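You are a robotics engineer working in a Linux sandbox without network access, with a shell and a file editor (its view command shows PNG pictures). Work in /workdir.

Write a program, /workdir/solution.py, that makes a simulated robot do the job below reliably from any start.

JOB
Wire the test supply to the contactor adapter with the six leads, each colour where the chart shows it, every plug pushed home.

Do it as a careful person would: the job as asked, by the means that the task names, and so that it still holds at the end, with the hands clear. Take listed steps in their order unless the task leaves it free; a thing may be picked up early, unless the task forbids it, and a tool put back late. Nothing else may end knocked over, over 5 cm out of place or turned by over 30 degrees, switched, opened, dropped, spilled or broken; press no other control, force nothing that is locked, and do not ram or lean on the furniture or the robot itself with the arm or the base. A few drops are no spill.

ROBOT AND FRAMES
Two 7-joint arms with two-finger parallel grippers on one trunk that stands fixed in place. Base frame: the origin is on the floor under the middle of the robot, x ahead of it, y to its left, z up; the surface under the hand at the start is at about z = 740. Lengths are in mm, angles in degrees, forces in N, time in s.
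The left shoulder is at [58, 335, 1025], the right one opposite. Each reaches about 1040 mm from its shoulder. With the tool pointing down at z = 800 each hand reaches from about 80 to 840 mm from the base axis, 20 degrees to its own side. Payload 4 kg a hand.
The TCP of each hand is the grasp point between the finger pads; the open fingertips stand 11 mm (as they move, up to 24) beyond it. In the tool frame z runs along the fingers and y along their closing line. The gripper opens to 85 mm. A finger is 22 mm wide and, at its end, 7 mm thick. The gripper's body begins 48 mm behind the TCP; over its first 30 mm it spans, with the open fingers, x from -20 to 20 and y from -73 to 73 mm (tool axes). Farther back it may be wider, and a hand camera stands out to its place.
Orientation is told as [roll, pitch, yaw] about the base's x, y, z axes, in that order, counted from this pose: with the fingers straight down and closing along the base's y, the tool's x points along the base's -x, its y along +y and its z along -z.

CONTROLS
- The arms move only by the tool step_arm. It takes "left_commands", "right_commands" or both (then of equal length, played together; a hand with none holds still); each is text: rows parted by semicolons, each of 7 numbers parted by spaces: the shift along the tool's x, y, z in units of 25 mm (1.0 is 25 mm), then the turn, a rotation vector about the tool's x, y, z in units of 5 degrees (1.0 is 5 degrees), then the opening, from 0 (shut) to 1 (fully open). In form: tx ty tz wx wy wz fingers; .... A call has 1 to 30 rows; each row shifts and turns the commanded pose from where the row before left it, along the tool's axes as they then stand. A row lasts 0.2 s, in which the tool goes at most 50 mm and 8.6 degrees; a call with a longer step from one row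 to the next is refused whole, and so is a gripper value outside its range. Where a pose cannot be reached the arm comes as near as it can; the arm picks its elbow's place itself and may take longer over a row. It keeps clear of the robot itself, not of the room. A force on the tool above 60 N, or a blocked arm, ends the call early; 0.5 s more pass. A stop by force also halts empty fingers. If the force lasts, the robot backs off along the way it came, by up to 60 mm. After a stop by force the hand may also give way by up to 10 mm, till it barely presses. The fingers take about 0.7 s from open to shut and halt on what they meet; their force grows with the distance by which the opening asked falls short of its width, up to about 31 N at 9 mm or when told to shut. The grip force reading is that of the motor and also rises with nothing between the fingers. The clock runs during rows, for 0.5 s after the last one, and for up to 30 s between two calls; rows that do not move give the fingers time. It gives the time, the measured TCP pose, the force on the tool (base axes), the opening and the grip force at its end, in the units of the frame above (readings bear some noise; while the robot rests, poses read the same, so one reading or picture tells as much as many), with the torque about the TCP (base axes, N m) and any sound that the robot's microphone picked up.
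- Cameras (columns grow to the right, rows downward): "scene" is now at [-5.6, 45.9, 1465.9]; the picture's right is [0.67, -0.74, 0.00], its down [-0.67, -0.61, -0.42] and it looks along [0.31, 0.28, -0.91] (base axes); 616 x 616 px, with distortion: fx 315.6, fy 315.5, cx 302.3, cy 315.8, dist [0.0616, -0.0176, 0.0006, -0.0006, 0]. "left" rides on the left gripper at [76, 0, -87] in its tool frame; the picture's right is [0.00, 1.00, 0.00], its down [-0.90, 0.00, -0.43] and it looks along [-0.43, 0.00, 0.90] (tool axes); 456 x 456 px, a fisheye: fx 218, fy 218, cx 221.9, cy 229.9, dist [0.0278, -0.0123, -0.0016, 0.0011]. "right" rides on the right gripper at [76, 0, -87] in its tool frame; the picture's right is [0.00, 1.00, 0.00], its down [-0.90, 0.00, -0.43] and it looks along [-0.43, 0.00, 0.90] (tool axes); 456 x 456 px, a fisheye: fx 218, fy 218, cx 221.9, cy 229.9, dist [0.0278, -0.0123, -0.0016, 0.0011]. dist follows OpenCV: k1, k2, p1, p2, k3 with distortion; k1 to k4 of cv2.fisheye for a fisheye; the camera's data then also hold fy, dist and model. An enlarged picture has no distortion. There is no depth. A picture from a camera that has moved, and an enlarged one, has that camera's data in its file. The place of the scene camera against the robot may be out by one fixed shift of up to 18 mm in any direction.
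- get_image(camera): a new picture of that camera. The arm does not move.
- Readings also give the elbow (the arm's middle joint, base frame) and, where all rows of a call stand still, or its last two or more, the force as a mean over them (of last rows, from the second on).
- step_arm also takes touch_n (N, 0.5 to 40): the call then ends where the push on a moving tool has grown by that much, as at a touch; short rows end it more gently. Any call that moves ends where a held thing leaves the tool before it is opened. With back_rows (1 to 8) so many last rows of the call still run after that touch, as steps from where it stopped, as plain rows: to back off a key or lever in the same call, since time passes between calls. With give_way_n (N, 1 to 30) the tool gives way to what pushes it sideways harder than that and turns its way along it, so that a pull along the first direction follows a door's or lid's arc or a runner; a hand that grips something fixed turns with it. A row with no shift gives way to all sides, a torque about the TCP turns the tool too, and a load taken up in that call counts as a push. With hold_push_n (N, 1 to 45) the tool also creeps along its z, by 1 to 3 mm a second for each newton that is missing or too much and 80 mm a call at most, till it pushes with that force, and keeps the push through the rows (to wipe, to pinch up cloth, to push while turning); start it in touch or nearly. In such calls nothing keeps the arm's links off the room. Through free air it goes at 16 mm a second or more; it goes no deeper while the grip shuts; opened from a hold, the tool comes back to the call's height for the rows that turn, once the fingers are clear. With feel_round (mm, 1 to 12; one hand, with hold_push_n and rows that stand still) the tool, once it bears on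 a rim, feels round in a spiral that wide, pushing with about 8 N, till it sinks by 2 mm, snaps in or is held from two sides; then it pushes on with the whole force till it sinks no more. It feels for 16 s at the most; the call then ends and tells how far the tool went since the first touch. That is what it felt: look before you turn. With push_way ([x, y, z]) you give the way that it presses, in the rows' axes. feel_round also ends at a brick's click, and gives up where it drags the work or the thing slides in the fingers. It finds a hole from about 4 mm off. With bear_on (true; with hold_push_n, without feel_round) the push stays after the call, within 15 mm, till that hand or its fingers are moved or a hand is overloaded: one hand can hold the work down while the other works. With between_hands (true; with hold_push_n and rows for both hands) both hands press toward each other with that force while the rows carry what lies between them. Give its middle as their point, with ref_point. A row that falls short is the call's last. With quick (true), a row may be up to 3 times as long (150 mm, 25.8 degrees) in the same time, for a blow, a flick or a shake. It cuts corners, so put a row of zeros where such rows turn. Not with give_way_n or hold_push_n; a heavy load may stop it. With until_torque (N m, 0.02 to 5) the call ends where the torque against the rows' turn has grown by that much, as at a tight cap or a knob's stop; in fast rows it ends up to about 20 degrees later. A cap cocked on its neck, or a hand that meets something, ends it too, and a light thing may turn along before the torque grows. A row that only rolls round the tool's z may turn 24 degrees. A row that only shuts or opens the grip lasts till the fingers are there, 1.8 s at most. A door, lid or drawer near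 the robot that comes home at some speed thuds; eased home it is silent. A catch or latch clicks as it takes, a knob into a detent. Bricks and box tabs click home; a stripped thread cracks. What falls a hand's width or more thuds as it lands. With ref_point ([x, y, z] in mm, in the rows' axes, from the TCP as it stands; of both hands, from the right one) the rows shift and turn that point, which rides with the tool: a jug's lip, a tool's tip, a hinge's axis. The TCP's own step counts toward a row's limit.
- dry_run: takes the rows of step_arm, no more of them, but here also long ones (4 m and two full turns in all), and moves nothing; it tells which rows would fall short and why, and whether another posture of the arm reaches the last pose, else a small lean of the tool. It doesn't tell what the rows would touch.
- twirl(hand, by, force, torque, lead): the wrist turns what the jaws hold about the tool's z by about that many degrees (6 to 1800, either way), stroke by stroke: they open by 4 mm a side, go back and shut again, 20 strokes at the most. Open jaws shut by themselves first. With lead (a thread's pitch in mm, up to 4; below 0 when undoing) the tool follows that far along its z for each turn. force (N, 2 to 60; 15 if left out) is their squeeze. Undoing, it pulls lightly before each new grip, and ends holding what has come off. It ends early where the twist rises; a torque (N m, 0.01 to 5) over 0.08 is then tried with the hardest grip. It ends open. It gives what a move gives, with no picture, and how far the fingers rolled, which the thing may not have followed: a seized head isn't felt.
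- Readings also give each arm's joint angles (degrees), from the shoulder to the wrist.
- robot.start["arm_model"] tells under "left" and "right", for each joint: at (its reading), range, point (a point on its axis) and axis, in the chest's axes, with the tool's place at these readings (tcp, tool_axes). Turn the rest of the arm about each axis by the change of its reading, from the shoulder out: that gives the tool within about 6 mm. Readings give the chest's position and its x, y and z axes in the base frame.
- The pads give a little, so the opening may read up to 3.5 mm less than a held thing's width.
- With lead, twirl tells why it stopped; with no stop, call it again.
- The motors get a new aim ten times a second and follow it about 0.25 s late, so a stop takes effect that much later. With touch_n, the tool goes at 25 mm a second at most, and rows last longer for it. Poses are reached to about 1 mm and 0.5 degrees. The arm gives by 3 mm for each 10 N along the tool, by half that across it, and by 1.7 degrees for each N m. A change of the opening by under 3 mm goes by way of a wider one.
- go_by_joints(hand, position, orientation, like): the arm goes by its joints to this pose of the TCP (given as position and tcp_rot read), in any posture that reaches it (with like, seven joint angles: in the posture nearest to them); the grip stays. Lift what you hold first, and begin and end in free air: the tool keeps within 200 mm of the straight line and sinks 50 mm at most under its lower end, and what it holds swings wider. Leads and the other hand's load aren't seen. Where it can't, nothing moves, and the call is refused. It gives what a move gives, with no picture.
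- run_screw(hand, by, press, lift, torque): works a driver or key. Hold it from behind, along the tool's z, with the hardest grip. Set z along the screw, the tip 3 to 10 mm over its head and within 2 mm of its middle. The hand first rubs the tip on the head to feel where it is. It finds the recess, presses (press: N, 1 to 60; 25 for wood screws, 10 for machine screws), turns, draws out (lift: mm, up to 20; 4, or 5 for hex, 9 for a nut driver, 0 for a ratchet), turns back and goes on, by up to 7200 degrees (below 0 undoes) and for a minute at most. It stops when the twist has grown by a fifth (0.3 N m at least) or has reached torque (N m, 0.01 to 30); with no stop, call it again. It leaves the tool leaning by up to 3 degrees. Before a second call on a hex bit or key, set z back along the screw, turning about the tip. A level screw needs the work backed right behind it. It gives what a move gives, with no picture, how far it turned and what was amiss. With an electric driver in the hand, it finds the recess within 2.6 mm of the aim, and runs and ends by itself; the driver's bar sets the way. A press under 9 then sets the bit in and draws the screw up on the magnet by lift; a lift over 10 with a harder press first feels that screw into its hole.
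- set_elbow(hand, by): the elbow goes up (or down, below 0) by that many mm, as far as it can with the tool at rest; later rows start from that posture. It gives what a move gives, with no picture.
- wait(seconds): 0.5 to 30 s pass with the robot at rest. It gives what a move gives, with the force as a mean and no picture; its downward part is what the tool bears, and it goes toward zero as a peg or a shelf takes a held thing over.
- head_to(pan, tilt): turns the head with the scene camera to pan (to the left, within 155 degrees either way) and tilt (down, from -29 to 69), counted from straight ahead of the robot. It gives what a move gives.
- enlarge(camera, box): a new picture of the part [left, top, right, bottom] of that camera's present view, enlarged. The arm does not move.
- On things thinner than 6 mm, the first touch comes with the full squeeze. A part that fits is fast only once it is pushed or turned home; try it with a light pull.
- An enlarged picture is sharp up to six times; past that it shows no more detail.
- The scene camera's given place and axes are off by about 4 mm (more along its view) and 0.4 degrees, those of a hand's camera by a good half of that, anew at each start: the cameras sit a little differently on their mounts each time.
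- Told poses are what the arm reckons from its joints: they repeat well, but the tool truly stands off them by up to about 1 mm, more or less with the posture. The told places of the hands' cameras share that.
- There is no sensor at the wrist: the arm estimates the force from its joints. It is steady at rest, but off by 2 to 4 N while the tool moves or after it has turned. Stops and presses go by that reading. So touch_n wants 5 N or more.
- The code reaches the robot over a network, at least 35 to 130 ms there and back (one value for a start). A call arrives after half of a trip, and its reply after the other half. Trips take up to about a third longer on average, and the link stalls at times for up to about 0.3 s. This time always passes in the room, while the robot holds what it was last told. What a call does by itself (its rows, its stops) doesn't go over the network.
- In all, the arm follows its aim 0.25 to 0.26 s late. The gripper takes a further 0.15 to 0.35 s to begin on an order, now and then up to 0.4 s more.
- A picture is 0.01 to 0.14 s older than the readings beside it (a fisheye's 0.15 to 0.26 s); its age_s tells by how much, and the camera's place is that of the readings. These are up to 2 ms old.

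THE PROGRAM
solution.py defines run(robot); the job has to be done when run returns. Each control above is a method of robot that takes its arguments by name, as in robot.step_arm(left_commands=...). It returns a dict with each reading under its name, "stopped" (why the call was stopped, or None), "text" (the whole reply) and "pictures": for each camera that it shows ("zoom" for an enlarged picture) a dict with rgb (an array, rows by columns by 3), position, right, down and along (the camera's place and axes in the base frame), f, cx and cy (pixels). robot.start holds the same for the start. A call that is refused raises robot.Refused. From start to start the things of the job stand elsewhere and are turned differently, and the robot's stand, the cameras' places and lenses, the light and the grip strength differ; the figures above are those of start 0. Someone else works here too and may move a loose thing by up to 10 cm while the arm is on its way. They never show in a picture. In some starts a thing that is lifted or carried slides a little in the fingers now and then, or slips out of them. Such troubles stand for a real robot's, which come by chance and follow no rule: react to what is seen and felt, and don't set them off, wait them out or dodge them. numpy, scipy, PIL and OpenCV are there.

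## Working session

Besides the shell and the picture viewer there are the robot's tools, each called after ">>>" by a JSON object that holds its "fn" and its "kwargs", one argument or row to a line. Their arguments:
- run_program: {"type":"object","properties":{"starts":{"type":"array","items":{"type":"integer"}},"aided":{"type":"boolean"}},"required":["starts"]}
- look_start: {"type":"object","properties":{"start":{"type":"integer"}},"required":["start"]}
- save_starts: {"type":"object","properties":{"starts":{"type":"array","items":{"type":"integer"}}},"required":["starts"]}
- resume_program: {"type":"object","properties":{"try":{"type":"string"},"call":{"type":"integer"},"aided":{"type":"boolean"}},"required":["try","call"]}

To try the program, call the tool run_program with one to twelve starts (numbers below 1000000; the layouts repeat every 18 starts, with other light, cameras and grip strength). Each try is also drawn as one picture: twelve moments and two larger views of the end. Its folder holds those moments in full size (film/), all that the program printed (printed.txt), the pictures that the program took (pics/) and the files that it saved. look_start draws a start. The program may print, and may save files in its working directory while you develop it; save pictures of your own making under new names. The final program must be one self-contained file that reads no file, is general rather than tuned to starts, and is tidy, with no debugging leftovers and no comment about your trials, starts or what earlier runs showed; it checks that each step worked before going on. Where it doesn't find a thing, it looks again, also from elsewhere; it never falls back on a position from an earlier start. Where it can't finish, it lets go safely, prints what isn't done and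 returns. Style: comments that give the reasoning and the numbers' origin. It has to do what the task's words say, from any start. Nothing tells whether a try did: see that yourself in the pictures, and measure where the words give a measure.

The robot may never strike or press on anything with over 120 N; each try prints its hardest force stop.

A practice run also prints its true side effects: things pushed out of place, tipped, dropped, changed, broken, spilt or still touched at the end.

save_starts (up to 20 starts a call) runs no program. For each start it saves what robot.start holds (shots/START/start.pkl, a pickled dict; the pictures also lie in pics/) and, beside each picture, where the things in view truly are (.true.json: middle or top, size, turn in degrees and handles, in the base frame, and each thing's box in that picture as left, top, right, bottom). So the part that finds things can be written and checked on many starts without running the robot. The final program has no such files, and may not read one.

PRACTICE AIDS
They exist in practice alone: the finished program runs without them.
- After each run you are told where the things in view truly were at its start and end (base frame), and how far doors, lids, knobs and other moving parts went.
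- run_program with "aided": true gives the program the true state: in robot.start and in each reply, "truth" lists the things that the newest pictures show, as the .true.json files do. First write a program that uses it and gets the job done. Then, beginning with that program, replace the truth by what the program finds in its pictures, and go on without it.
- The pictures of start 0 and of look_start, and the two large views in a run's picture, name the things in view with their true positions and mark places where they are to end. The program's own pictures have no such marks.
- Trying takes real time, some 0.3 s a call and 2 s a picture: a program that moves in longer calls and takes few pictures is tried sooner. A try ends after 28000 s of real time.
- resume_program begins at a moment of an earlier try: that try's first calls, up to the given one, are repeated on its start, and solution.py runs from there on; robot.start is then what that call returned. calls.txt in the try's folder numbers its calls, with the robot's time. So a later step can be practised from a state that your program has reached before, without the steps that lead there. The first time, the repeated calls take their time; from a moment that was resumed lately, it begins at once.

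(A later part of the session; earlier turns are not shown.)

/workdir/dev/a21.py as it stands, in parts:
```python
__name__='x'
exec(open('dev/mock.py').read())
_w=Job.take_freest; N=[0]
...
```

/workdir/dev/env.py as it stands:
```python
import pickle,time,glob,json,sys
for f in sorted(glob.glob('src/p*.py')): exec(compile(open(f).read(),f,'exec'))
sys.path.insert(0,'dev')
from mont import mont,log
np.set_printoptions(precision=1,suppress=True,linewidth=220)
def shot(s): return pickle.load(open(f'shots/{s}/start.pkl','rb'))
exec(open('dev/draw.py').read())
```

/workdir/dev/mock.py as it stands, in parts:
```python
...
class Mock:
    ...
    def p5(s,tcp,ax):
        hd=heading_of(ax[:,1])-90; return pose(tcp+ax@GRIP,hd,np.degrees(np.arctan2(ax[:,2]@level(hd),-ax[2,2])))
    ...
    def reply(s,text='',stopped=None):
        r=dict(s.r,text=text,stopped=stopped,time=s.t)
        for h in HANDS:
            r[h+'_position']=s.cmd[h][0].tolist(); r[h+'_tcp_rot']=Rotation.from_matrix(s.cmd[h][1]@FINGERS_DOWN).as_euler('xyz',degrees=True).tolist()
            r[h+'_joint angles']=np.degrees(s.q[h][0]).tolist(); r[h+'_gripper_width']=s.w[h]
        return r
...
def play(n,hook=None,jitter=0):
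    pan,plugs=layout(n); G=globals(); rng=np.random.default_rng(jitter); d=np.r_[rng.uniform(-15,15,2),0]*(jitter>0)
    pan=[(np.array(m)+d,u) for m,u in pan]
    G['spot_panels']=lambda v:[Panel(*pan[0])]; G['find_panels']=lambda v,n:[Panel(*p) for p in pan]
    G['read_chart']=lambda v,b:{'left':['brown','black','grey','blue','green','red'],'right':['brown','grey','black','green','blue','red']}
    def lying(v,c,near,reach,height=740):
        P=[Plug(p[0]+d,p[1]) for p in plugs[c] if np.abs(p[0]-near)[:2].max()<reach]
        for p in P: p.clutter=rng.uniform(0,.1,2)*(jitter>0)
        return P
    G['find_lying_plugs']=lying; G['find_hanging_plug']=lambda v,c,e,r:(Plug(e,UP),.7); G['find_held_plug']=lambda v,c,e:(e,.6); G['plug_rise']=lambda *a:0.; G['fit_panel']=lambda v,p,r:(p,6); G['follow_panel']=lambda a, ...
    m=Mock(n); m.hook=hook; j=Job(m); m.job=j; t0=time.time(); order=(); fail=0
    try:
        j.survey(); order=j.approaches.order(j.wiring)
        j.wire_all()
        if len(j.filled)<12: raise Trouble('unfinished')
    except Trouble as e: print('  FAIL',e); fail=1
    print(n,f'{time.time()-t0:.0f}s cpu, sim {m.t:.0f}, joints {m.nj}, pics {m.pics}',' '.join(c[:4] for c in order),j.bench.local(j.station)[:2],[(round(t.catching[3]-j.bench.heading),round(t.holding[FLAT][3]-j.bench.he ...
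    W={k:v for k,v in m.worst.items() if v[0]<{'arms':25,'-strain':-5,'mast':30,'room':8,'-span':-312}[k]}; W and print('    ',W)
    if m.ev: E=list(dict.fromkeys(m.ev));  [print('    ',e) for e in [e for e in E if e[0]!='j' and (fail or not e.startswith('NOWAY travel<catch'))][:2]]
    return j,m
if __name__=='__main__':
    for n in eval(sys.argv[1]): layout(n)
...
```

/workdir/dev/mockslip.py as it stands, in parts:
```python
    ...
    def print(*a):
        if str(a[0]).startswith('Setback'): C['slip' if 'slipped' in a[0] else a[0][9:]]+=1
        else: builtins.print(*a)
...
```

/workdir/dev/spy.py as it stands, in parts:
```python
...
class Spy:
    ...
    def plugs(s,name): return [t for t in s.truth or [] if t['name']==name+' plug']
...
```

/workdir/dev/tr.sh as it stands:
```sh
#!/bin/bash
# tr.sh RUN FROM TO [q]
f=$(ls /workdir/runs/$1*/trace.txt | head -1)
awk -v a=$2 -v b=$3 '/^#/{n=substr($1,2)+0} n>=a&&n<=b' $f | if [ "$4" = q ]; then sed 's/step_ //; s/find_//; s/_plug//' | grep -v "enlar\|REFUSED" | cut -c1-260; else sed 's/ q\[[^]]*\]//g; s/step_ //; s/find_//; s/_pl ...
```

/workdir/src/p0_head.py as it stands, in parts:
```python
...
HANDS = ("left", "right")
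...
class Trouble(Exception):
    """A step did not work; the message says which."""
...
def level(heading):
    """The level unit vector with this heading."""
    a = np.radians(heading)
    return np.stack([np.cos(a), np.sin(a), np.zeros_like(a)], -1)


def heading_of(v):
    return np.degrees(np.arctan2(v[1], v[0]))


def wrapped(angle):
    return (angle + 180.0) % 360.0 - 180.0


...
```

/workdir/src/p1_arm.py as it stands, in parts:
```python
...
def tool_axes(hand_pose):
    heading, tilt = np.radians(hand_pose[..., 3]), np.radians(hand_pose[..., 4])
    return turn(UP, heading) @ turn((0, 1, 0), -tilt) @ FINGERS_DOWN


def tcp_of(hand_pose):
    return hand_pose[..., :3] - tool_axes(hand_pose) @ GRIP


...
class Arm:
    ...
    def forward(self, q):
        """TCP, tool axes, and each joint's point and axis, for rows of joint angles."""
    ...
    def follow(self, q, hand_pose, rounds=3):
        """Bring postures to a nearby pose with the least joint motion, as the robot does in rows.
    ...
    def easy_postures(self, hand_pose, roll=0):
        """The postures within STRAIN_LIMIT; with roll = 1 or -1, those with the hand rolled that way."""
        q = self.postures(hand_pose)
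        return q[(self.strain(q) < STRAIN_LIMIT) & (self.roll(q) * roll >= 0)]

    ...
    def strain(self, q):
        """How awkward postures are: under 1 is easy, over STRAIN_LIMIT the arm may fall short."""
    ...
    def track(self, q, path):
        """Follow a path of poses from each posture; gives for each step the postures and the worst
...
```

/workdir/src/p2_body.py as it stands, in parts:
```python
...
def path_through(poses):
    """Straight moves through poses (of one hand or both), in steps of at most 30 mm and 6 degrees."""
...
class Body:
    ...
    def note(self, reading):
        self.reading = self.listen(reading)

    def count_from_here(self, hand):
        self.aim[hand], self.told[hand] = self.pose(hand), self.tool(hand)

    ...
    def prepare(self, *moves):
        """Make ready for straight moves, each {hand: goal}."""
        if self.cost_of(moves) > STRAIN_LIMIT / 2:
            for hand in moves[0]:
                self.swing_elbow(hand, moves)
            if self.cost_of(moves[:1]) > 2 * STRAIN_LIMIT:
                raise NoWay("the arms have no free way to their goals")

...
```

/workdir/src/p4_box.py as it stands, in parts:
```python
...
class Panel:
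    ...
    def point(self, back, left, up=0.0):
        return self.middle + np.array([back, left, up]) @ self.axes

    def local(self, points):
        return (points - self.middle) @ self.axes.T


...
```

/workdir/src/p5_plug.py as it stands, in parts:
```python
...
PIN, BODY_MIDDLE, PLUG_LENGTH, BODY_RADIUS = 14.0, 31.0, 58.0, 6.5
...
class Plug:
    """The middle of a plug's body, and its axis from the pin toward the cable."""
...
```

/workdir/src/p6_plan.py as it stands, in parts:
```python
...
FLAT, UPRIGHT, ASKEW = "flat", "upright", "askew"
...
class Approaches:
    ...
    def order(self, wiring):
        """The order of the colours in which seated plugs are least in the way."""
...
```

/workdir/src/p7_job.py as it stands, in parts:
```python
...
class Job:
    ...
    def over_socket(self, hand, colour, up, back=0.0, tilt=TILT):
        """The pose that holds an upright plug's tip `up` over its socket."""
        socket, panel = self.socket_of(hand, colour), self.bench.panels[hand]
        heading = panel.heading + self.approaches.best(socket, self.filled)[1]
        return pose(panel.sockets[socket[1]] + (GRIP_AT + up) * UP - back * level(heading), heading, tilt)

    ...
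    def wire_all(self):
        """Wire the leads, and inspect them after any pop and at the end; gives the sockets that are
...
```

View /workdir/tmp/a.png

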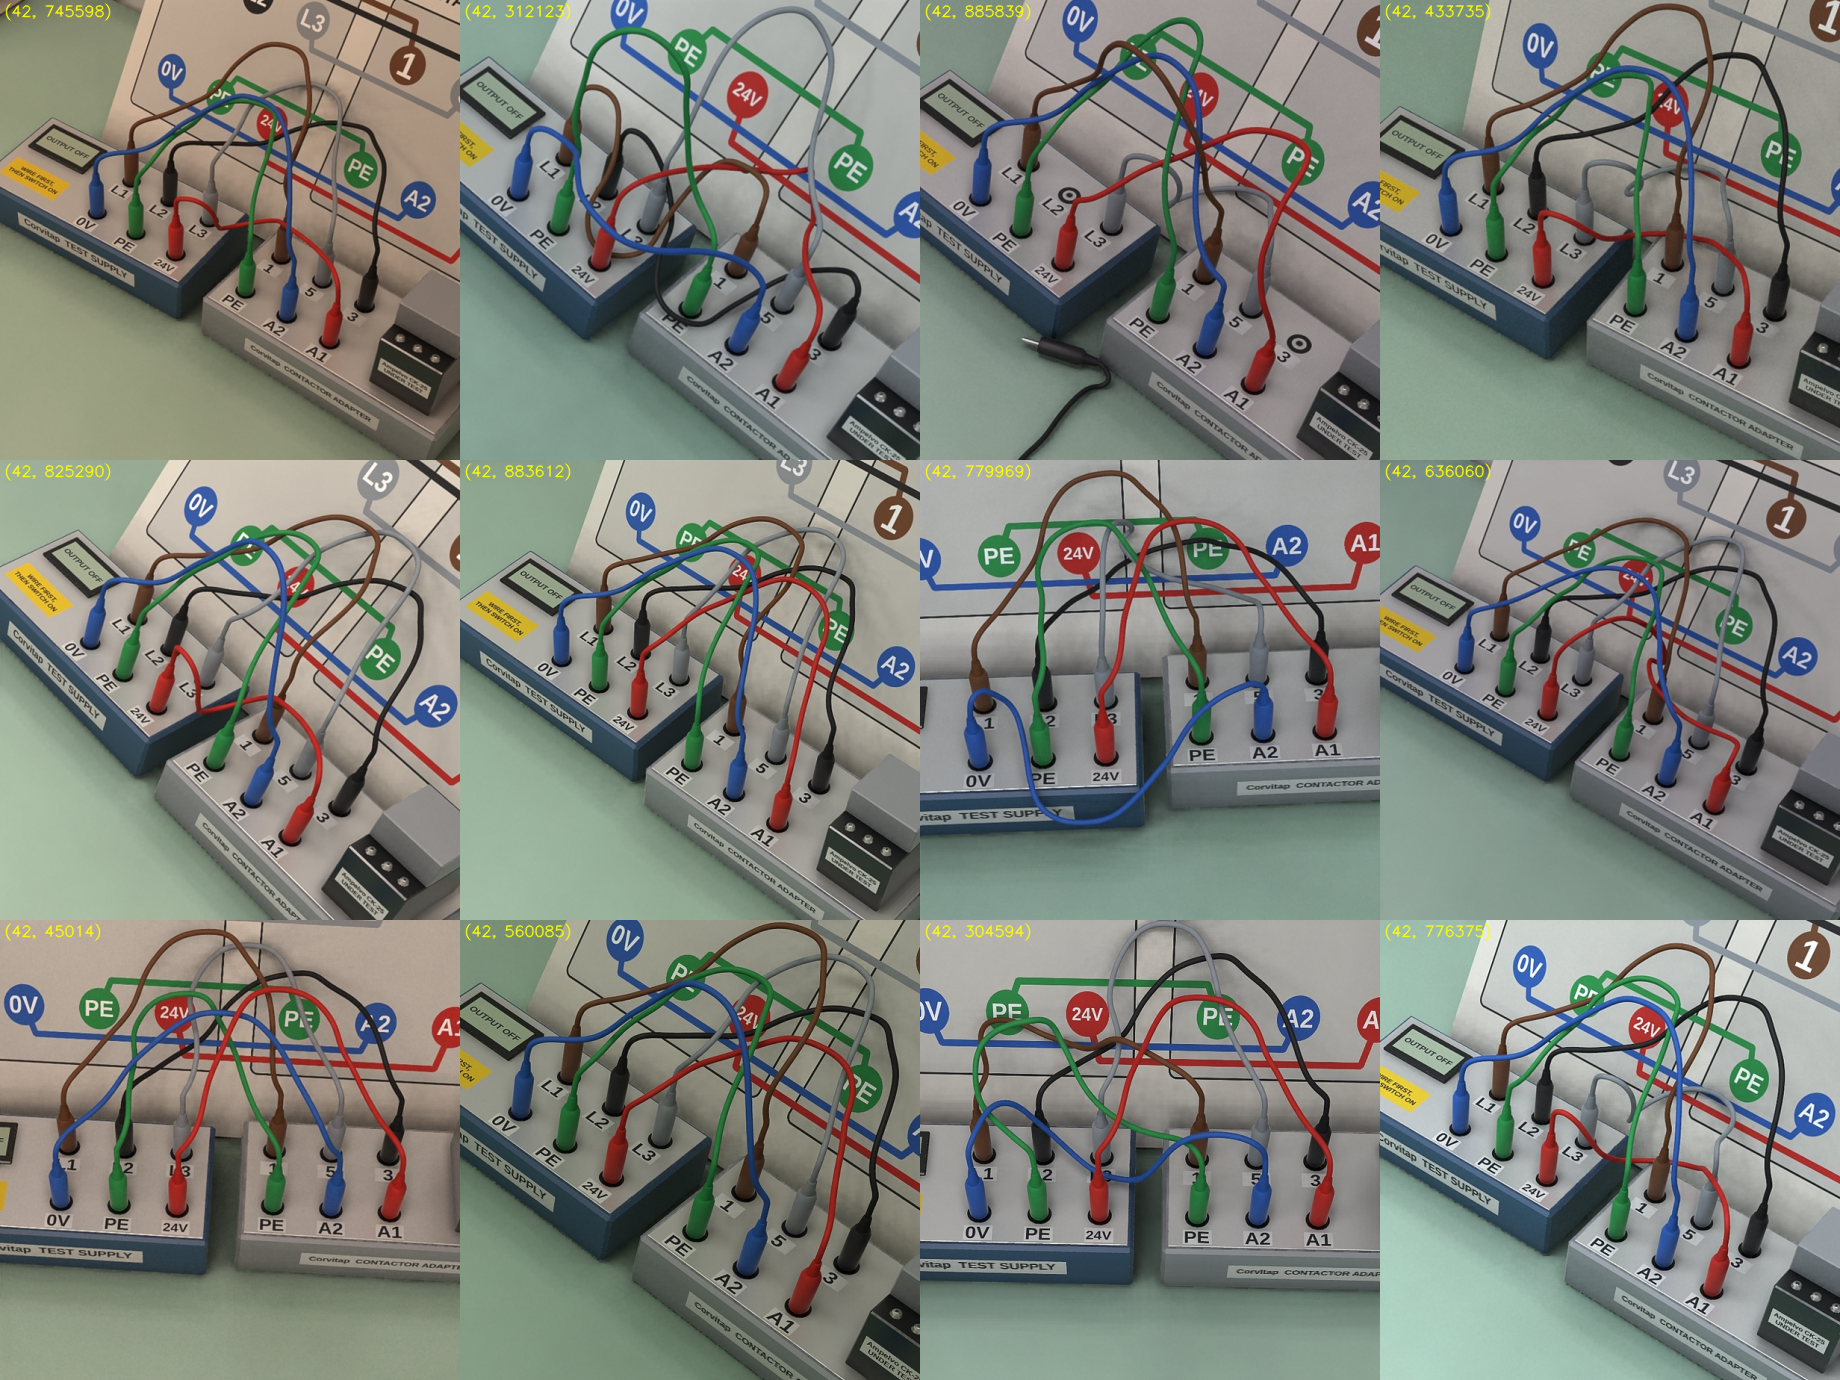

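```bash
cd /workdir && dev/tr.sh 042_start885839 418 455; grep -o "^#4[3-6][0-9].*pic[0-9]*\|^#5[1-2][0-9].*pic[0-9]*\|^#5[4-7][0-9].*pic[0-9]*" runs/042_start885839*/trace.txt | awk '{print $1,$NF}' | tr '\n' ' '
```

```text
#418 [954.4] draw_free<pick_up | l [603.1,94.2,1044.3] [0,-2] F[-0.6,-0.8,0.5] w12.5
#419 [967.8] go_by by_joints<reach | l [657.2,168.8,1042.9] [-30,-77] F[-2.7,-3.7,-0.9] w12.8
#420 [971.9] draw<pick_up | l [657.0,168.9,1132.7] [-30,-77] F[0.5,2.2,0.4] w12.5
#421 [975.7] pick_up<next_step | l [545.3,-6.7,1159.2] [-30,-77] F[-1.2,0.8,-0.8] w12.5
#422 [977.0] set_fingers<catch_free | r [321.4,-611.3,1183.6] [0,133] F[-1.1,0.2,0.4] w55.7
#423 [981.3] reach<travel | r [404.8,-329.5,1034.4] [0,-127] F[0.3,1.2,3.0] w55.7
#424 [985.6] reach<travel | r [481.1,-43.3,882.3] [-40,-27] F[1.7,-1.5,1.0] w55.7
#425 [986.7] catch_free<next_step | r [525.2,-66.0,862.3] [-40,-27] F[0.3,-1.5,-0.1] w55.7
      hanging black [590.3 -52.7 854.1] ax [0.09 0.18 0.98] merit 0.24 vs expected [26.9 31.9 20.1]
      hanging black [675.6 -52.2 811.9] ax [0.15 0.24 0.96] merit 0.40 vs expected [112.2  32.4 -22.1]
#428 [990.0] close_in<catch | r [668.8,-45.6,831.7] [-40,-27] F[-0.2,-2.5,-0.3] w55.7
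      hanging black [678.9 -83.3 788.1] ax [-0.05 -0.33  0.94] merit 0.13 vs expected [  2.  -33.3 -23.4]
      hanging black [ 705.9 -114.9  815.5] ax [-0.08 -0.16  0.98] merit 0.36 vs expected [ 29.  -64.9   4. ]
#431 [993.8] close_in<catch | r [479.8,-42.0,884.1] [-40,-27] F[1.2,-2.6,-0.4] w85.1
      hanging black [ 571.7 -105.8  796.5] ax [-0.1  -0.23  0.97] merit 0.15 vs expected [  8.3 -21.2 -37.5]
      hanging black [560.9 -25.7 845.8] ax [0.15 0.2  0.97] merit 0.70 vs expected [-2.5 58.9 11.8]
#434 [996.5] close_in<catch | r [554.7,-20.4,865.1] [-40,-27] F[-0.7,-3.4,0.5] w85.1
      hanging black [574.9 -23.6 846.2] ax [0.14 0.19 0.97] merit 0.72 vs expected [12.6  0.4  0.7]
#436 [998.1] close_in<catch | r [560.7,-18.2,865.0] [-40,-27] F[1.4,-0.8,0.0] w85.1
      hanging black [552.1 -22.7 847.6] ax [0.2  0.21 0.96] merit 0.73 vs expected [-17.2   0.2   1.9]
#438 [999.7] close_in<catch | r [556.1,-17.6,866.3] [-40,-28] F[1.9,-0.7,0.4] w85.1
      hanging black [575.8 -40.7 844.4] ax [0.13 0.25 0.96] merit 0.71 vs expected [ 11.7 -18.5  -1.8]
#440 [1001.2] close_in<catch | r [560.6,-23.1,865.7] [-40,-27] F[1.8,-1.3,-0.3] w85.1
      hanging black [587.7 -52.4 844.8] ax [0.19 0.23 0.95] merit 0.70 vs expected [ 18.7 -25.3  -0.9]
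#442 [1002.8] close_in<catch | r [565.8,-33.0,864.4] [-40,-27] F[1.5,-1.8,-1.6] w85.1
      hanging black [594.3 -60.6 845.4] ax [0.17 0.25 0.95] merit 0.72 vs expected [ 20.9 -24.1   0.1]
#444 [1004.4] close_in<catch | r [579.5,-44.5,864.2] [-40,-27] F[0.1,-1.4,1.2] w85.1
      hanging black [595.3 -60.7 845.8] ax [0.18 0.25 0.95] merit 0.69 vs expected [  7.8 -11.6   1.3]
#446 [1005.9] close_in<catch | r [585.8,-51.8,864.8] [-40,-27] F[0.2,-1.3,1.5] w85.1
#447 [1008.1] set_fingers<grip | r [585.8,-51.6,865.0] [-40,-27] F[0.1,-1.5,1.6] w12.5
      held black [575.  -48.8 843.3] ax [-0.06  0.04  1.  ] merit 0.32 vs expected [-18.8   6.9  -2. ]
#449 [1013.6] carry<take_anew | l [576.9,-27.7,1113.3] [-30,-77] F[-1.8,3.1,0.3] w12.5 | r [477.2,-82.9,894.4] [-36,-27] F[0.1,1.3,-1.9] w12.5
#450 [1019.0] carry<take_anew | l [599.6,20.6,1005.1] [-22,-77] F[2.4,-1.4,-1.1] w12.5 | r [459.7,-102.3,1006.5] [-22,-28] F[-0.4,-1.9,-0.3] w12.5
#451 [1026.7] carry<take_anew | l [557.5,-62.2,853.3] [-40,-77] F[-2.6,0.8,1.7] w12.5 | r [521.5,-63.0,1141.3] [-18,-27] F[1.7,-1.3,-3.8] w12.0
#452 [1028.0] set_fingers<let_go | l [558.0,-62.6,852.9] [-40,-77] F[-1.9,1.2,-0.6] w48.3
      hanging black [544.  -64.4 847.7] ax [-0.2  -0.25  0.95] merit 0.63 vs expected [-19.4  20.2  13.7]
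#454 [1029.7] close_in<catch | l [540.1,-57.9,866.6] [-40,-77] F[-2.5,0.8,-1.7] w48.3
      hanging black [535.6 -71.  847.1] ax [-0.19 -0.24  0.95] merit 0.64 vs expected [-6.6 -4.4 -0.1]
#430 pic105 #432 pic106 #433 pic107 #435 pic108 #437 pic109 #439 pic110 #441 pic111 #443 pic112 #445 pic113 #448 pic114 #453 pic115 #455 pic116 #457 pic117 #459 pic118 #461 pic119 #463 pic120 #465 pic121 #467 pic122 #469 pic123 #510 pic142 #513 pic143 #518 pic144 #520 pic145 #546 pic146 #547 pic147 #549 pic148 #550 pic149 #552 pic150 #553 pic151 #555 pic152 #556 pic153 #558 pic154 #559 pic155 #561 pic156 #562 pic157 #564 pic158 #565 pic159 #569 pic160 #570 pic161 #572 pic162 #573 pic163 #577 pic164 #578 pic165 
```

```bash
cd /workdir && python3 dev/mont.py 42_885839 "[103,104,106,107,108,110,112,113,114,115,118,119,120,122,142,143,144,145,147,149,157,159,161,163]" 6 310; cat src/p5_plug.py
```

```text
# --------------------------------------------------------------------------- plugs

# Each lead's colour as log(red / green), log(blue / green) and the log of its brightness
# against the light surfaces around it.
COLOURS = {"red": (0.88, -0.08, -0.65), "green": (-0.72, -0.49, -0.55), "blue": (-0.39, 0.49, -0.5),
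           "brown": (0.28, -0.24, -0.7), "grey": (-0.02, 0.02, -0.2), "black": (-0.01, 0.0, -1.1)}
TABLE_TINT = (-0.13, -0.10)
SHADE = np.array([-0.045, -0.03, -0.4])      # an upright plug's flank is darker, and lit by the green table
# Along a plug from its tip: the pin ends at 14, the 13 mm thick body at 48, the sleeve at 58.
PIN, BODY_MIDDLE, PLUG_LENGTH, BODY_RADIUS = 14.0, 31.0, 58.0, 6.5


def _plug_outline():
    """Rows of (distance from the tip, radius, angle round the axis, taper).  Angles 0 and 180 are
    the flanks; points at other angles lie on the rim of an end face."""
    rows = []
    for angle in (0, 180):
        rows += [(s, 1.8, angle, 0) for s in (3, 6, 9)]
        rows += [(s, BODY_RADIUS, angle, 0) for s in np.linspace(17, 44, 16)]
        rows += [(s, 5.0 + (48 - s) / 2, angle, -0.5) for s in (46, 47)]
        rows += [(s, 2.7 + (58 - s) * 0.11, angle, -0.11) for s in (50.5, 52.5, 54.5, 56.5)]
    rows += [(PIN, 5.2, -angle, 0) for angle in np.linspace(35, 145, 9)]
    rows += [(-0.3, 0.9, -angle, 0) for angle in (75, 90, 105)]
    rows += [(48, 5.0, angle, 0) for angle in (25, 31, 149, 155)]
    rows += [(PLUG_LENGTH, 2.7, angle, 0) for angle in (32, 148)]
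    return np.array(rows, float)


PLUG_OUTLINE = _plug_outline()
ON_RIM = PLUG_OUTLINE[:, 2] % 180 != 0
# (distance from the tip, distance from the axis) of spots that show the plug's colour, and that do not
PLUG_INSIDE = np.array([(17, 3.5), (23, 4), (33, 3), (44, 3.5), (51, 1.5), (56, 0.5)])
PLUG_OUTSIDE = np.array([(9, 4), (19, 8.5), (31, 8.5), (43, 8.5), (52, 5.5), (58, 4.5)])


class Plug:
    """The middle of a plug's body, and its axis from the pin toward the cable."""

    def __init__(self, middle, axis):
        self.middle, self.axis = np.array(middle, float), unit(axis)

    def at(self, from_tip):
        return self.middle + np.multiply.outer(np.subtract(from_tip, BODY_MIDDLE), self.axis)

    def lean(self, heading):
        """How far it leans from upright toward a heading."""
        return np.degrees(np.arcsin(self.axis @ level(heading)))

    def covers(self, point):
        return np.linalg.norm(self.at(np.arange(PIN, PLUG_LENGTH)) - point, axis=1).min() < 10

    def seen_from(self, eye):
        """The line of sight, the way across the plug in the picture, and the way through it that
        points toward the cable in the picture."""
        sight = unit(self.middle - eye)
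        across = unit(np.cross(self.axis, sight))
        return sight, across, np.cross(self.axis, across) * np.copysign(1, sight @ self.axis)

    def outline(self, eye):
        _, across, through = self.seen_from(eye)
        s, radius, angle, taper = (column[:, None] for column in PLUG_OUTLINE.T)
        centres = self.at(s[:, 0])
        through = through * np.sign(((centres - eye) @ self.axis) * ((self.middle - eye) @ self.axis))[:, None]
        cos, sin = np.cos(np.radians(angle)), np.sin(np.radians(angle))
        outward = cos * across + sin * through
        return centres + radius * outward, np.where(ON_RIM[:, None], cos * through - sin * across,
                                                    self.axis + taper * outward)


def tints(log_colours, light):
    """Colours in the terms of COLOURS."""
    red, green, blue = np.moveaxis(log_colours, -1, 0)
    return np.stack([red - green, blue - green, (red + green + blue) / 3 - light], -1)


def colour_gains(view, table):
    """The factors that take a camera's colour cast out, given points of which most show bare table."""
    seen = view.sample(table, view.log_colours())[view.shows(table)]
    if len(seen) < len(table) / 4:
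        return np.ones(3)
    # Casts reach 0.13, and show 7 % weaker in these logarithms than they are.
    red, blue = 1.07 * np.clip(TABLE_TINT - np.median(tints(seen, 0), 0)[:2], -0.2, 0.2)
    return np.exp(np.array([red, 0, blue]) - (red + blue) / 3)


def unlikeness(tint, colour):
    """How far tints are from a lead's colour; shade and gloss vary a tint by about 1 on this scale."""
    wanted = np.array(COLOURS[colour])
    hue, strength = unit(wanted[:2]), np.linalg.norm(wanted[:2])
    off = tint - wanted
    return np.sqrt((off[..., :2] @ hue / (0.08 + 0.3 * strength)) ** 2
                   + (off[..., :2] @ [-hue[1], hue[0]] / (0.08 + 0.1 * strength)) ** 2 + (off[..., 2] / 0.55) ** 2)


def off_table(tint, table):
    """How sure it is (0 to 1) that tints are neither the table's nor a shadow on it."""
    apart = np.maximum(np.linalg.norm((tint - table)[..., :2], axis=-1) / 0.06, (table[2] - tint[..., 2]) / 0.6)
    return 1 - 1 / (1 + apart ** 4)


def likeness(tint, colour, table=None):
    """How sure it is (0 to 1) that tints are a lead's."""
    alike = 1 / (1 + (unlikeness(tint, colour) / 1.8) ** 4)
    return np.float32(alike if table is None else alike * off_table(tint, table))


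def match_plug(view, colour, guesses, reach, shown=None, table=None, shade=0.0):
    """Slide each guess over the picture by up to `reach` (one value, or sideways and up) to where its
    outline and colour fit best; gives (score, plug), the best first."""
    shown = np.ones(len(ON_RIM), bool) if shown is None else shown
    scale = view.scale_at(np.mean([guess.middle for guess in guesses], 0))
    shrink = min(1.0, 1.6 / scale)                   # 1.6 pixels a mm are enough here
    image = cv2.resize(view.log_colours(0.5 * scale), None, fx=shrink, fy=shrink)
    tint = tints(image, np.percentile(image.mean(2), 75))
    alike = cv2.blur(likeness(tint - shade, colour, table), (3, 3))
    down, right = np.gradient(np.float32(tint * [2, 2, 1]), axis=(0, 1))
    edges = [np.tanh(np.linalg.norm(np.cos(a) * right + np.sin(a) * down, axis=2) / 0.06).astype(np.float32)
             for a in np.arange(8) * np.pi / 8]
    edges = [edges[k] - 0.5 * edges[k - 4] for k in range(8)]        # an edge the other way speaks against it
    half = (np.broadcast_to(reach, 2) * scale * shrink).astype(int)

    def window(chart, uv):
        return cv2.getRectSubPix(chart, (2 * half + 1).tolist(), tuple((uv + 0.5) * shrink - 0.5))

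    found = []
    for guess in guesses:
        uv, across = edge_lines(view, *guess.outline(view.place))
        ways = np.round(np.arctan2(across[:, 1], across[:, 0]) / (np.pi / 8)).astype(int) % 8
        flank = np.array([1, -1])[:, None, None] * guess.seen_from(view.place)[1]
        inside, outside = (view.pixels(guess.at(spots[:, 0]) + spots[:, 1:] * flank).reshape(-1, 2)
                           for spots in (PLUG_INSIDE, PLUG_OUTSIDE))
        score = (np.mean([window(edges[k], p) for k, p in zip(ways[shown], uv[shown])], 0).clip(0)
                 * np.mean([window(alike, p) for p in inside], 0)
                 * (1 - 0.6 * np.mean([window(alike, p) for p in outside], 0)))
        row, column = np.unravel_index(score.argmax(), score.shape)
        slide = view.axes[:, :2] @ ([column, row] - half) / (shrink * view.scale_at(guess.middle))
        found.append((score[row, column], Plug(guess.middle + slide, guess.axis)))
    return sorted(found, key=lambda f: -f[0])


def fit_plug(view, matches, ways, leans, shown=None):
    """Refine matches and give the best with its merit, 1 for a flawless one.

    `ways` and `leans` are the likely changes of a plug's middle and of its axis.
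    """
    shown = np.ones(len(ON_RIM), bool) if shown is None else shown
    fits = []
    for score, plug in matches:
        def changed(changes):
            return Plug(plug.middle + changes[:len(ways)] @ ways, plug.axis + changes[len(ways):] @ leans)

        changes, support = fit_outline(view, lambda c: [part[shown] for part in changed(c).outline(view.place)],
                                       np.ones(len(ways) + len(leans)), (1.5, 1.0, 0.6, 0.4))
        fits.append((changed(changes), support * np.sqrt(score)))
    return max(fits, key=lambda fit: fit[1])


def find_hanging_plug(view, colour, expected, reach):
    """A plug that hangs pin down within `reach` of a point."""
    sight, across, through = Plug(expected, UP).seen_from(view.place)
    far = np.linalg.norm(expected - view.place)
    guesses = [Plug(expected + deeper * sight, UP + lean * across)
               for deeper in np.arange(-reach, reach + 1, 0.05 * far) for lean in np.arange(-0.3, 0.31, 0.06)]
    matches = match_plug(view, colour, guesses, reach, shade=SHADE)[:4]
    sight = unit(matches[0][1].middle - view.place)
    return fit_plug(view, matches, np.array([2 * across, 2 * UP, 8 * sight]), 0.05 * np.array([across, through]))


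def find_held_plug(view, colour, expected):
    """The plug between a hand's pads, which keep its axis square to their closing line."""
    sight, across, through = expected.seen_from(view.place)
    # The plug dents the pads, so its flanks do not show where they touch.
    shown = ON_RIM | (np.abs(PLUG_OUTLINE[:, 0] - 35) > 10)
    guesses = [Plug(expected.middle + deeper * sight, expected.axis) for deeper in np.arange(-21, 16, 3.0)]
    return fit_plug(view, match_plug(view, colour, guesses, (6, 14), shown, shade=SHADE),
                    np.array([2 * across, 2 * expected.axis, 4 * sight]),
                    np.array([0.005 * across, 0.1 * through]), shown)


def plug_rise(view, colour, socket):
    """How far a plug stands above its seat in a socket, or infinity if it is not there."""
    seated = Plug(socket + (BODY_MIDDLE - PIN) * UP, UP)
    sight, across, _ = seated.seen_from(view.place)
    matches = match_plug(view, colour, [seated], 9)
    plug, _ = fit_plug(view, matches, np.array([across, UP]), 0.02 * np.array([across]))
    _, aside, rise = np.linalg.solve(np.column_stack([sight, across, UP]), plug.middle - seated.middle)
    # A plug behind cables still scores about 0.2; a cable alone can, too, but seldom right over the socket.
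    return rise if matches[0][0] > 0.17 and abs(aside) < 4 else np.inf


def table_map(view, middle, reach):
    """A level grid about a point, its tints and the table's tint, which is the most common one."""
    grid = level_grid(middle, reach, 1.0)
    colours = view.sample(grid, view.log_colours(0.7 * view.scale_at(middle)))
    tint = tints(colours, np.percentile(colours.mean(2), 75))
    some = tint[::5, ::5][view.shows(grid[::5, ::5]) & (tint[::5, ::5, 2] > -0.5)]
    # The boxes' grey can fill as much of a picture as the table, but is less green.
    greenish = some[np.abs(some[:, :2] - TABLE_TINT).max(1) < 0.08]
    return grid, tint, np.median(greenish, 0) if len(greenish) else np.array([*TABLE_TINT, 0])


def find_lying_plugs(view, colour, near, reach, height=TABLE_Z):
    """The plugs of one lead that lie within `reach` of a point, the clearest first (two at most).

    Each carries `clutter`: the share of a finger's room to its right and left that something else takes up.
    """
    grid, tint, table = table_map(view, np.array([*near[:2], height + BODY_RADIUS]), reach)
    thick = cv2.blur(likeness(tint, colour, table) * view.shows(grid, 8), (9, 9))
    slim = thick - cv2.blur(thick, (41, 41))
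    colours = view.log_colours()
    light = np.percentile(view.sample(grid[::5, ::5], colours).mean(2), 75)
    found = []
    for spot in peaks(slim, 14, 8):
        if slim[spot] < 0.3 or any(merit > 0.6 and plug.covers(grid[spot]) for merit, plug in found):
            continue
        guesses = [Plug(grid[spot], level(heading)) for heading in np.arange(0, 360, 7.5)]
        matches = [(score, Plug(view.onto(plug.middle, grid[spot][2]), plug.axis))
                   for score, plug in match_plug(view, colour, guesses, 16, table=table)[:2]]
        if matches[0][0] < 0.2:
            continue
        plug, merit = fit_plug(view, matches, 2 * np.eye(3)[:2], 0.06 * np.cross([UP], matches[0][1].axis))
        merit = max(merit, matches[0][0] - 0.1)      # in a soft picture a grey plug has hardly a sharp edge
        strips = np.outer(np.arange(-21, 22), np.cross(UP, plug.axis))[:, None] + plug.at(np.arange(18, 45, 2))
        strips = tints(view.sample(strips, colours), light)
        own = np.median(strips[17:-17], (0, 1))
        if merit > 0.35 and min(COLOURS, key=lambda name: unlikeness(own, name)) == colour:
            plug.clutter = off_table(np.stack([strips[:12], strips[-12:]]), table).mean((1, 2))
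            found.append((merit, plug))
    found = [plug for _, plug in sorted(found, key=lambda f: -f[0])]
    return found[:1] + [plug for plug in found[1:] if not found[0].covers(plug.middle)][:1]


def read_chart(view, bench):
    """The colour of each socket's disc on the chart, {hand: six colours}, or None.

    The chart shows both boxes from above, so its two rows of six discs are the two rows of sockets.
    """
    flat = level_grid(np.zeros(3), 280, 1.0)[130:-130]
    grid = bench.chart_foot - flat[..., :1] * bench.axes[1] + (150 - flat[..., 1:2]) * bench.chart_up
    colours = view.sample(grid, view.log_colours())
    spokes = level(np.arange(0, 360, 15.0))[:, :2]
    # A disc is about 30 mm across; its lettering and its wire spoil the contrast on a few spokes.
    discs = np.max([np.sort([(moved(colours, (radius + 2.5) * spoke) - moved(colours, (radius - 2) * spoke)).mean(2)
                             for spoke in spokes], 0)[4] for radius in (13, 14.5, 16)], 0)
    spots = np.array(peaks(discs, 30, 12))
    if discs[tuple(spots.T)].min() < 0.08:
        return None
    rows = spots[spots[:, 0].argsort()].reshape(2, 6, 2)
    rows = np.take_along_axis(rows, rows[..., 1:].argsort(1), 1)
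    if np.ptp(rows[..., 0], axis=1).max() > 50 or np.ptp(rows[0, :, 1] - rows[1, :, 1]) > 30:
        return None
    wiring = {}
    for hand, box in zip(HANDS, (rows[:, :3], rows[:, 3:])):
        seen = []
        for spot in box.reshape(-1, 2):
            ink, paper = (np.median(colours[tuple(np.clip(np.round(spot + radius * spokes).astype(int), 0,
                                                          np.array(discs.shape) - 1).T)], 0) for radius in (11.5, 20))
            seen.append(tints(ink - paper, 0))
        cost = np.array([[unlikeness(tint, colour) for colour in COLOURS] for tint in seen])
        pairs = optimize.linear_sum_assignment(cost)       # each box takes each colour once
        if cost[pairs].max() > 3:
            return None
        wiring[hand] = [list(COLOURS)[i] for i in pairs[1]]
    return wiring
```

View /workdir/tmp/a.png

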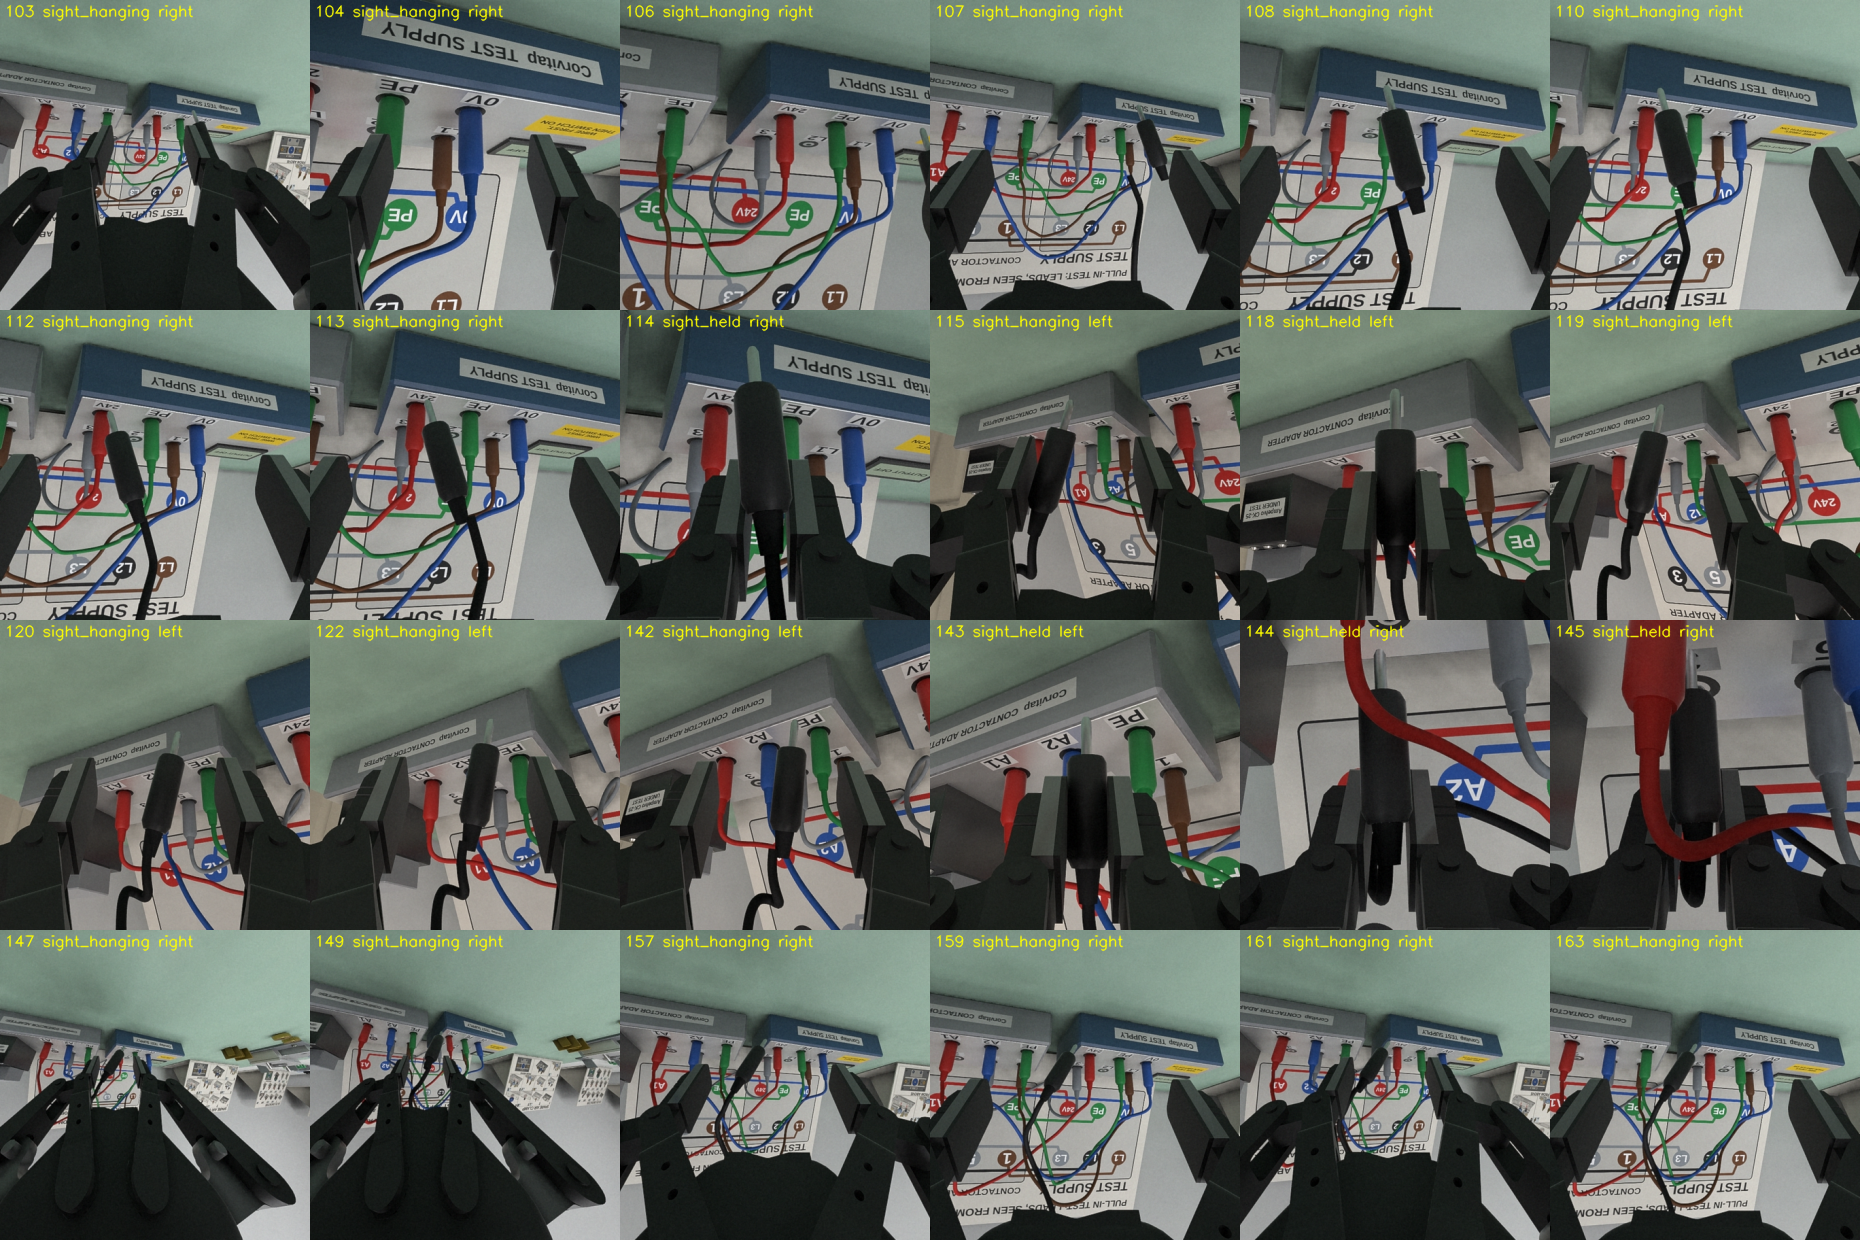

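```bash
cd /workdir && cat > dev/stress.py <<'EOF'
"""one lead from random places: counts setbacks"""
import sys
args=sys.argv[1:]; sys.argv=sys.argv[:1]
src=open('dev/mock.py').read().split("if __name__=='__main__'")[0]
src=src.replace("j.wire_all()","STRESS(j,m,plugs,n)").replace("if len(j.filled)<12: raise Trouble('unfinished')","return")
exec(src)
N=int(args[1]); SEED=int(args[2]); ONLY=eval(args[3]) if len(args)>3 else None
def STRESS(j,m,plugs,n):
    body=j.body; bad=0; order=j.approaches.order(j.wiring); nj=0; worst={}
    for k in range(N):
        if ONLY and k not in ONLY: continue
        rng=np.random.default_rng([SEED,n,k]); c=order[k%6]
        if k%2: base=[(p[0]+np.r_[rng.uniform(-70,70,2),0],p[1]) for p in plugs[c][:1]]; hd=heading_of(base[0][1])+rng.uniform(-25,25); mid=base[0][0]
        else: mid=j.bench.point(rng.uniform(-300,-100),rng.uniform(-280,300),-38.5); hd=rng.uniform(-180,180)
        loc=j.bench.local(mid); mid=j.bench.point(min(loc[0],-95),max(loc[1],-290),-38.5); mid[2]=746.5
        def lying(v,c,near,reach,height=740):
            p=Plug(mid,level(hd)); p.clutter=np.zeros(2); return [p] if np.abs(mid-near)[:2].max()<reach and height==740 else []
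        globals()['find_lying_plugs']=lying
        m.ev=[]; m.worst={}; j.filled=set(); j.lying={}; msgs=[]; m.nj=0; t0=time.time()
        for _ in range(8):
            if len(body.holds)==2 and all(v==UPRIGHT for v in body.holds.values()): step=j.carry_over; last=True
            else: step=j.next_step; last=False
            try:
                step(c)
                if last:
                    for h in HANDS[::-1]: body.prepare({h:j.over_socket(h,c,35)},{h:j.over_socket(h,c,-PIN)})
                    break
            except Trouble as e: msgs.append(str(e))
            if len(msgs)>2: break
        W={k_:v for k_,v in m.worst.items() if v[0]<{'arms':15,'-strain':-12,'mast':20,'room':0,'-span':-325}[k_]}
        if msgs or W or any(e.startswith('SHORT') for e in m.ev):
            bad+=1; print(n,k,j.bench.local(mid)[:2].round(),round(wrapped(hd-j.bench.heading)),len(msgs),msgs[:1],W,f'{time.time()-t0:.0f}s')
            for e in [e for e in dict.fromkeys(m.ev) if e[0]!='j' and not e.startswith('NOWAY travel')][:2]: print('     ',e[:300])
        for h in HANDS:
            body.holds.pop(h,None); q=body.arms[h].easy_postures(j.rests[h]); q=q[[body.arms[h].strain(q).argmin()]]
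            m.q[h]=body.arms[h].follow(q,j.rests[h],8)[0]; m.cmd[h]=(tcp_of(j.rests[h]),tool_axes(j.rests[h]))
        body.note(m.reply()); [body.count_from_here(h) for h in HANDS]
    print('layout',n,'bad',bad,'of',N); sys.stdout.flush()
for n in eval(args[0]): play(n,jitter=SEED)
EOF
cat > dev/st.sh <<'EOF'
#!/bin/bash
cd /workdir; export OMP_NUM_THREADS=1 OPENBLAS_NUM_THREADS=1
(timeout 570 python3 dev/stress.py "list($1)[::2]" $2 $3 > tmp/s1.txt 2>&1 &  timeout 570 python3 dev/stress.py "list($1)[1::2]" $2 $3 > tmp/s2.txt 2>&1; wait); cat tmp/s1.txt tmp/s2.txt | sed 's/<next_step//g; s/catch_free_plug/cfp/g; s/has no free way to its goal/NW/; s/   */ /g' | tr -d "'" | cut -c1-260
EOF
chmod +x dev/st.sh; time dev/st.sh "[3,5,14,16,2,0]" 10 1
```

```text
layout 3 bad 0 of 10
layout 14 bad 0 of 10
layout 2 bad 0 of 10
layout 5 bad 0 of 10
layout 16 bad 0 of 10
layout 0 bad 0 of 10
real	1m23.231s
user	2m29.600s
sys	0m1.877s
```

```bash
cd /workdir && dev/tr.sh 042_start312123 226 235 q; cat > dev/e16.py <<'EOF'
import sys; sys.argv=sys.argv[:1]
src=open('dev/mock.py').read().split("if __name__=='__main__'")[0]
src=src.replace("j.wire_all()","return j,m")
exec(src)
def put(j,m,h,qd,how=None):
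    a=j.body.arms[h]; q=np.radians([qd]); t,ax=a.forward(q)[:2]; p=m.p5(t[0],ax[0]); m.q[h]=a.follow(q,p,8)[0]; m.cmd[h]=(tcp_of(p),tool_axes(p))
    if how: m.w[h]=13.; j.body.holds[h]=how; j.body.opening[h]=0
    j.body.note(m.reply()); j.body.count_from_here(h); return p
def P(j,m,h,qd):
    t,ax=j.body.arms[h].forward(np.radians([qd]))[:2]; return m.p5(t[0],ax[0])
EOF
cat > tmp/t.py <<'EOF'
exec(open('dev/e16.py').read())
j,m=play(5); a=j.body.arms['right']; print(np.degrees(a.low),np.degrees(a.high),a.sense,a.upper,a.fore,a.hand)
Q=[[-45,19,-132,125,40,85,53],[-45,22,-139,110,40,103,58],[-96,-31,-111,67,-7,80,130]]
for q0,q1 in zip(Q,Q[1:]):
    tr,s=a.track(np.radians([q0]),path_through([P(j,m,'right',q0),P(j,m,'right',q1)])); print(np.degrees(tr[:,0]).round(),s[-1])
print(j.station,j.stances['right'].holding[FLAT])
EOF
python3 tmp/t.py
```

```text
      lyings brown [395.3 287.  746.5] hd 170 cl [0.   0.01]; [387.6 243.4 746.5] hd 170 cl [0.01 0.  ]
#227 [1398|520.8] pick_up<next_step | l [395.7,286.6,782.0] [0,170] F[0.8,-0.4,1.3] w22.7 q[11,32,5,127,-6,22,8]
#228 [1401|522.2] pick_up<next_step | l [395.4,286.4,766.1] [0,171] F[0.3,-0.5,0.6] w22.7 q[10,34,4,127,-7,19,9]
#229 [1403|523.4] set_fingers<grip | l [395.4,286.4,766.2] [0,171] F[0.1,-0.3,0.3] w12.3 q[10,34,4,127,-7,19,9]
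#230 [1408|525.0] nudge<draw_free | l [396.0,286.4,896.4] [0,171] F[-0.5,-1.3,-2.1] w12.3 q[13,16,7,119,-3,45,5]
#231 [1448|538.6] draw<draw_free | l [395.3,288.2,1224.0] [0,171] F[0.7,0.6,-1.0] w12.3 q[13,5,7,69,-1,106,3]
#232 [1456|541.2] draw_free<pick_up | l [395.2,287.3,1043.7] [0,171] F[1.0,1.0,1.9] w12.3 q[12,5,6,102,0,73,3]
#233 [1481|548.6] go_by by_joints<reach | l [298.0,375.1,1042.5] [-30,-72] F[2.0,0.9,-1.0] w12.9 q[-131,12,-95,116,-18,75,-67]
#234 [1493|552.8] draw<pick_up | l [298.2,374.9,1132.5] [-30,-72] F[-1.2,-1.1,-1.1] w12.3 q[-141,15,-112,102,-15,89,-79]
#235 [1501|556.6] pick_up<next_step | l [387.0,323.0,1159.1] [-30,-72] F[-2.1,0.8,-0.3] w12.3 q[-138,-4,-104,92,-32,95,-74]
[-175. -126. -175.    2. -175. -117. -175.] [175. 126. 175. 145. 175. 117. 175.] [ 1.  1. -1.  1. -1.  1. -1.] 420.79480419592824 314.3016041260919 309.50103933160585
[[ -45.   19. -132.  125.   40.   85.   53.]
 [ -45.   20. -134.  121.   40.   90.   55.]
 [ -46.   21. -136.  117.   39.   95.   56.]
 [ -46.   21. -137.  114.   39.   99.   58.]
 [ -46.   21. -138.  110.   40.  103.   60.]] [0.6]
[[ -45.   21. -138.  110.   40.  103.   59.]
 [ -43.   19. -131.  107.   41.  100.   64.]
 [ -42.   16. -123.  104.   42.   96.   70.]
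 [ -39.   12. -113.  100.   40.   92.   76.]
 [ -32.    5.  -96.   96.   35.   86.   86.]
 [  -9.   10.  -77.   92.   40.   89.   83.]
 [  -1.   16.  -74.   88.   45.   92.   81.]
 [   4.   20.  -71.   83.   48.   95.   81.]
 [   9.   24.  -68.   78.   52.   97.   81.]
 [  13.   28.  -66.   73.   55.   99.   83.]
 [  17.   31.  -64.   67.   58.  101.   85.]] [5.3]
[575.7 -81.7 843. ] [ 509.6  -50.9 1148.   -25.    30. ]
```

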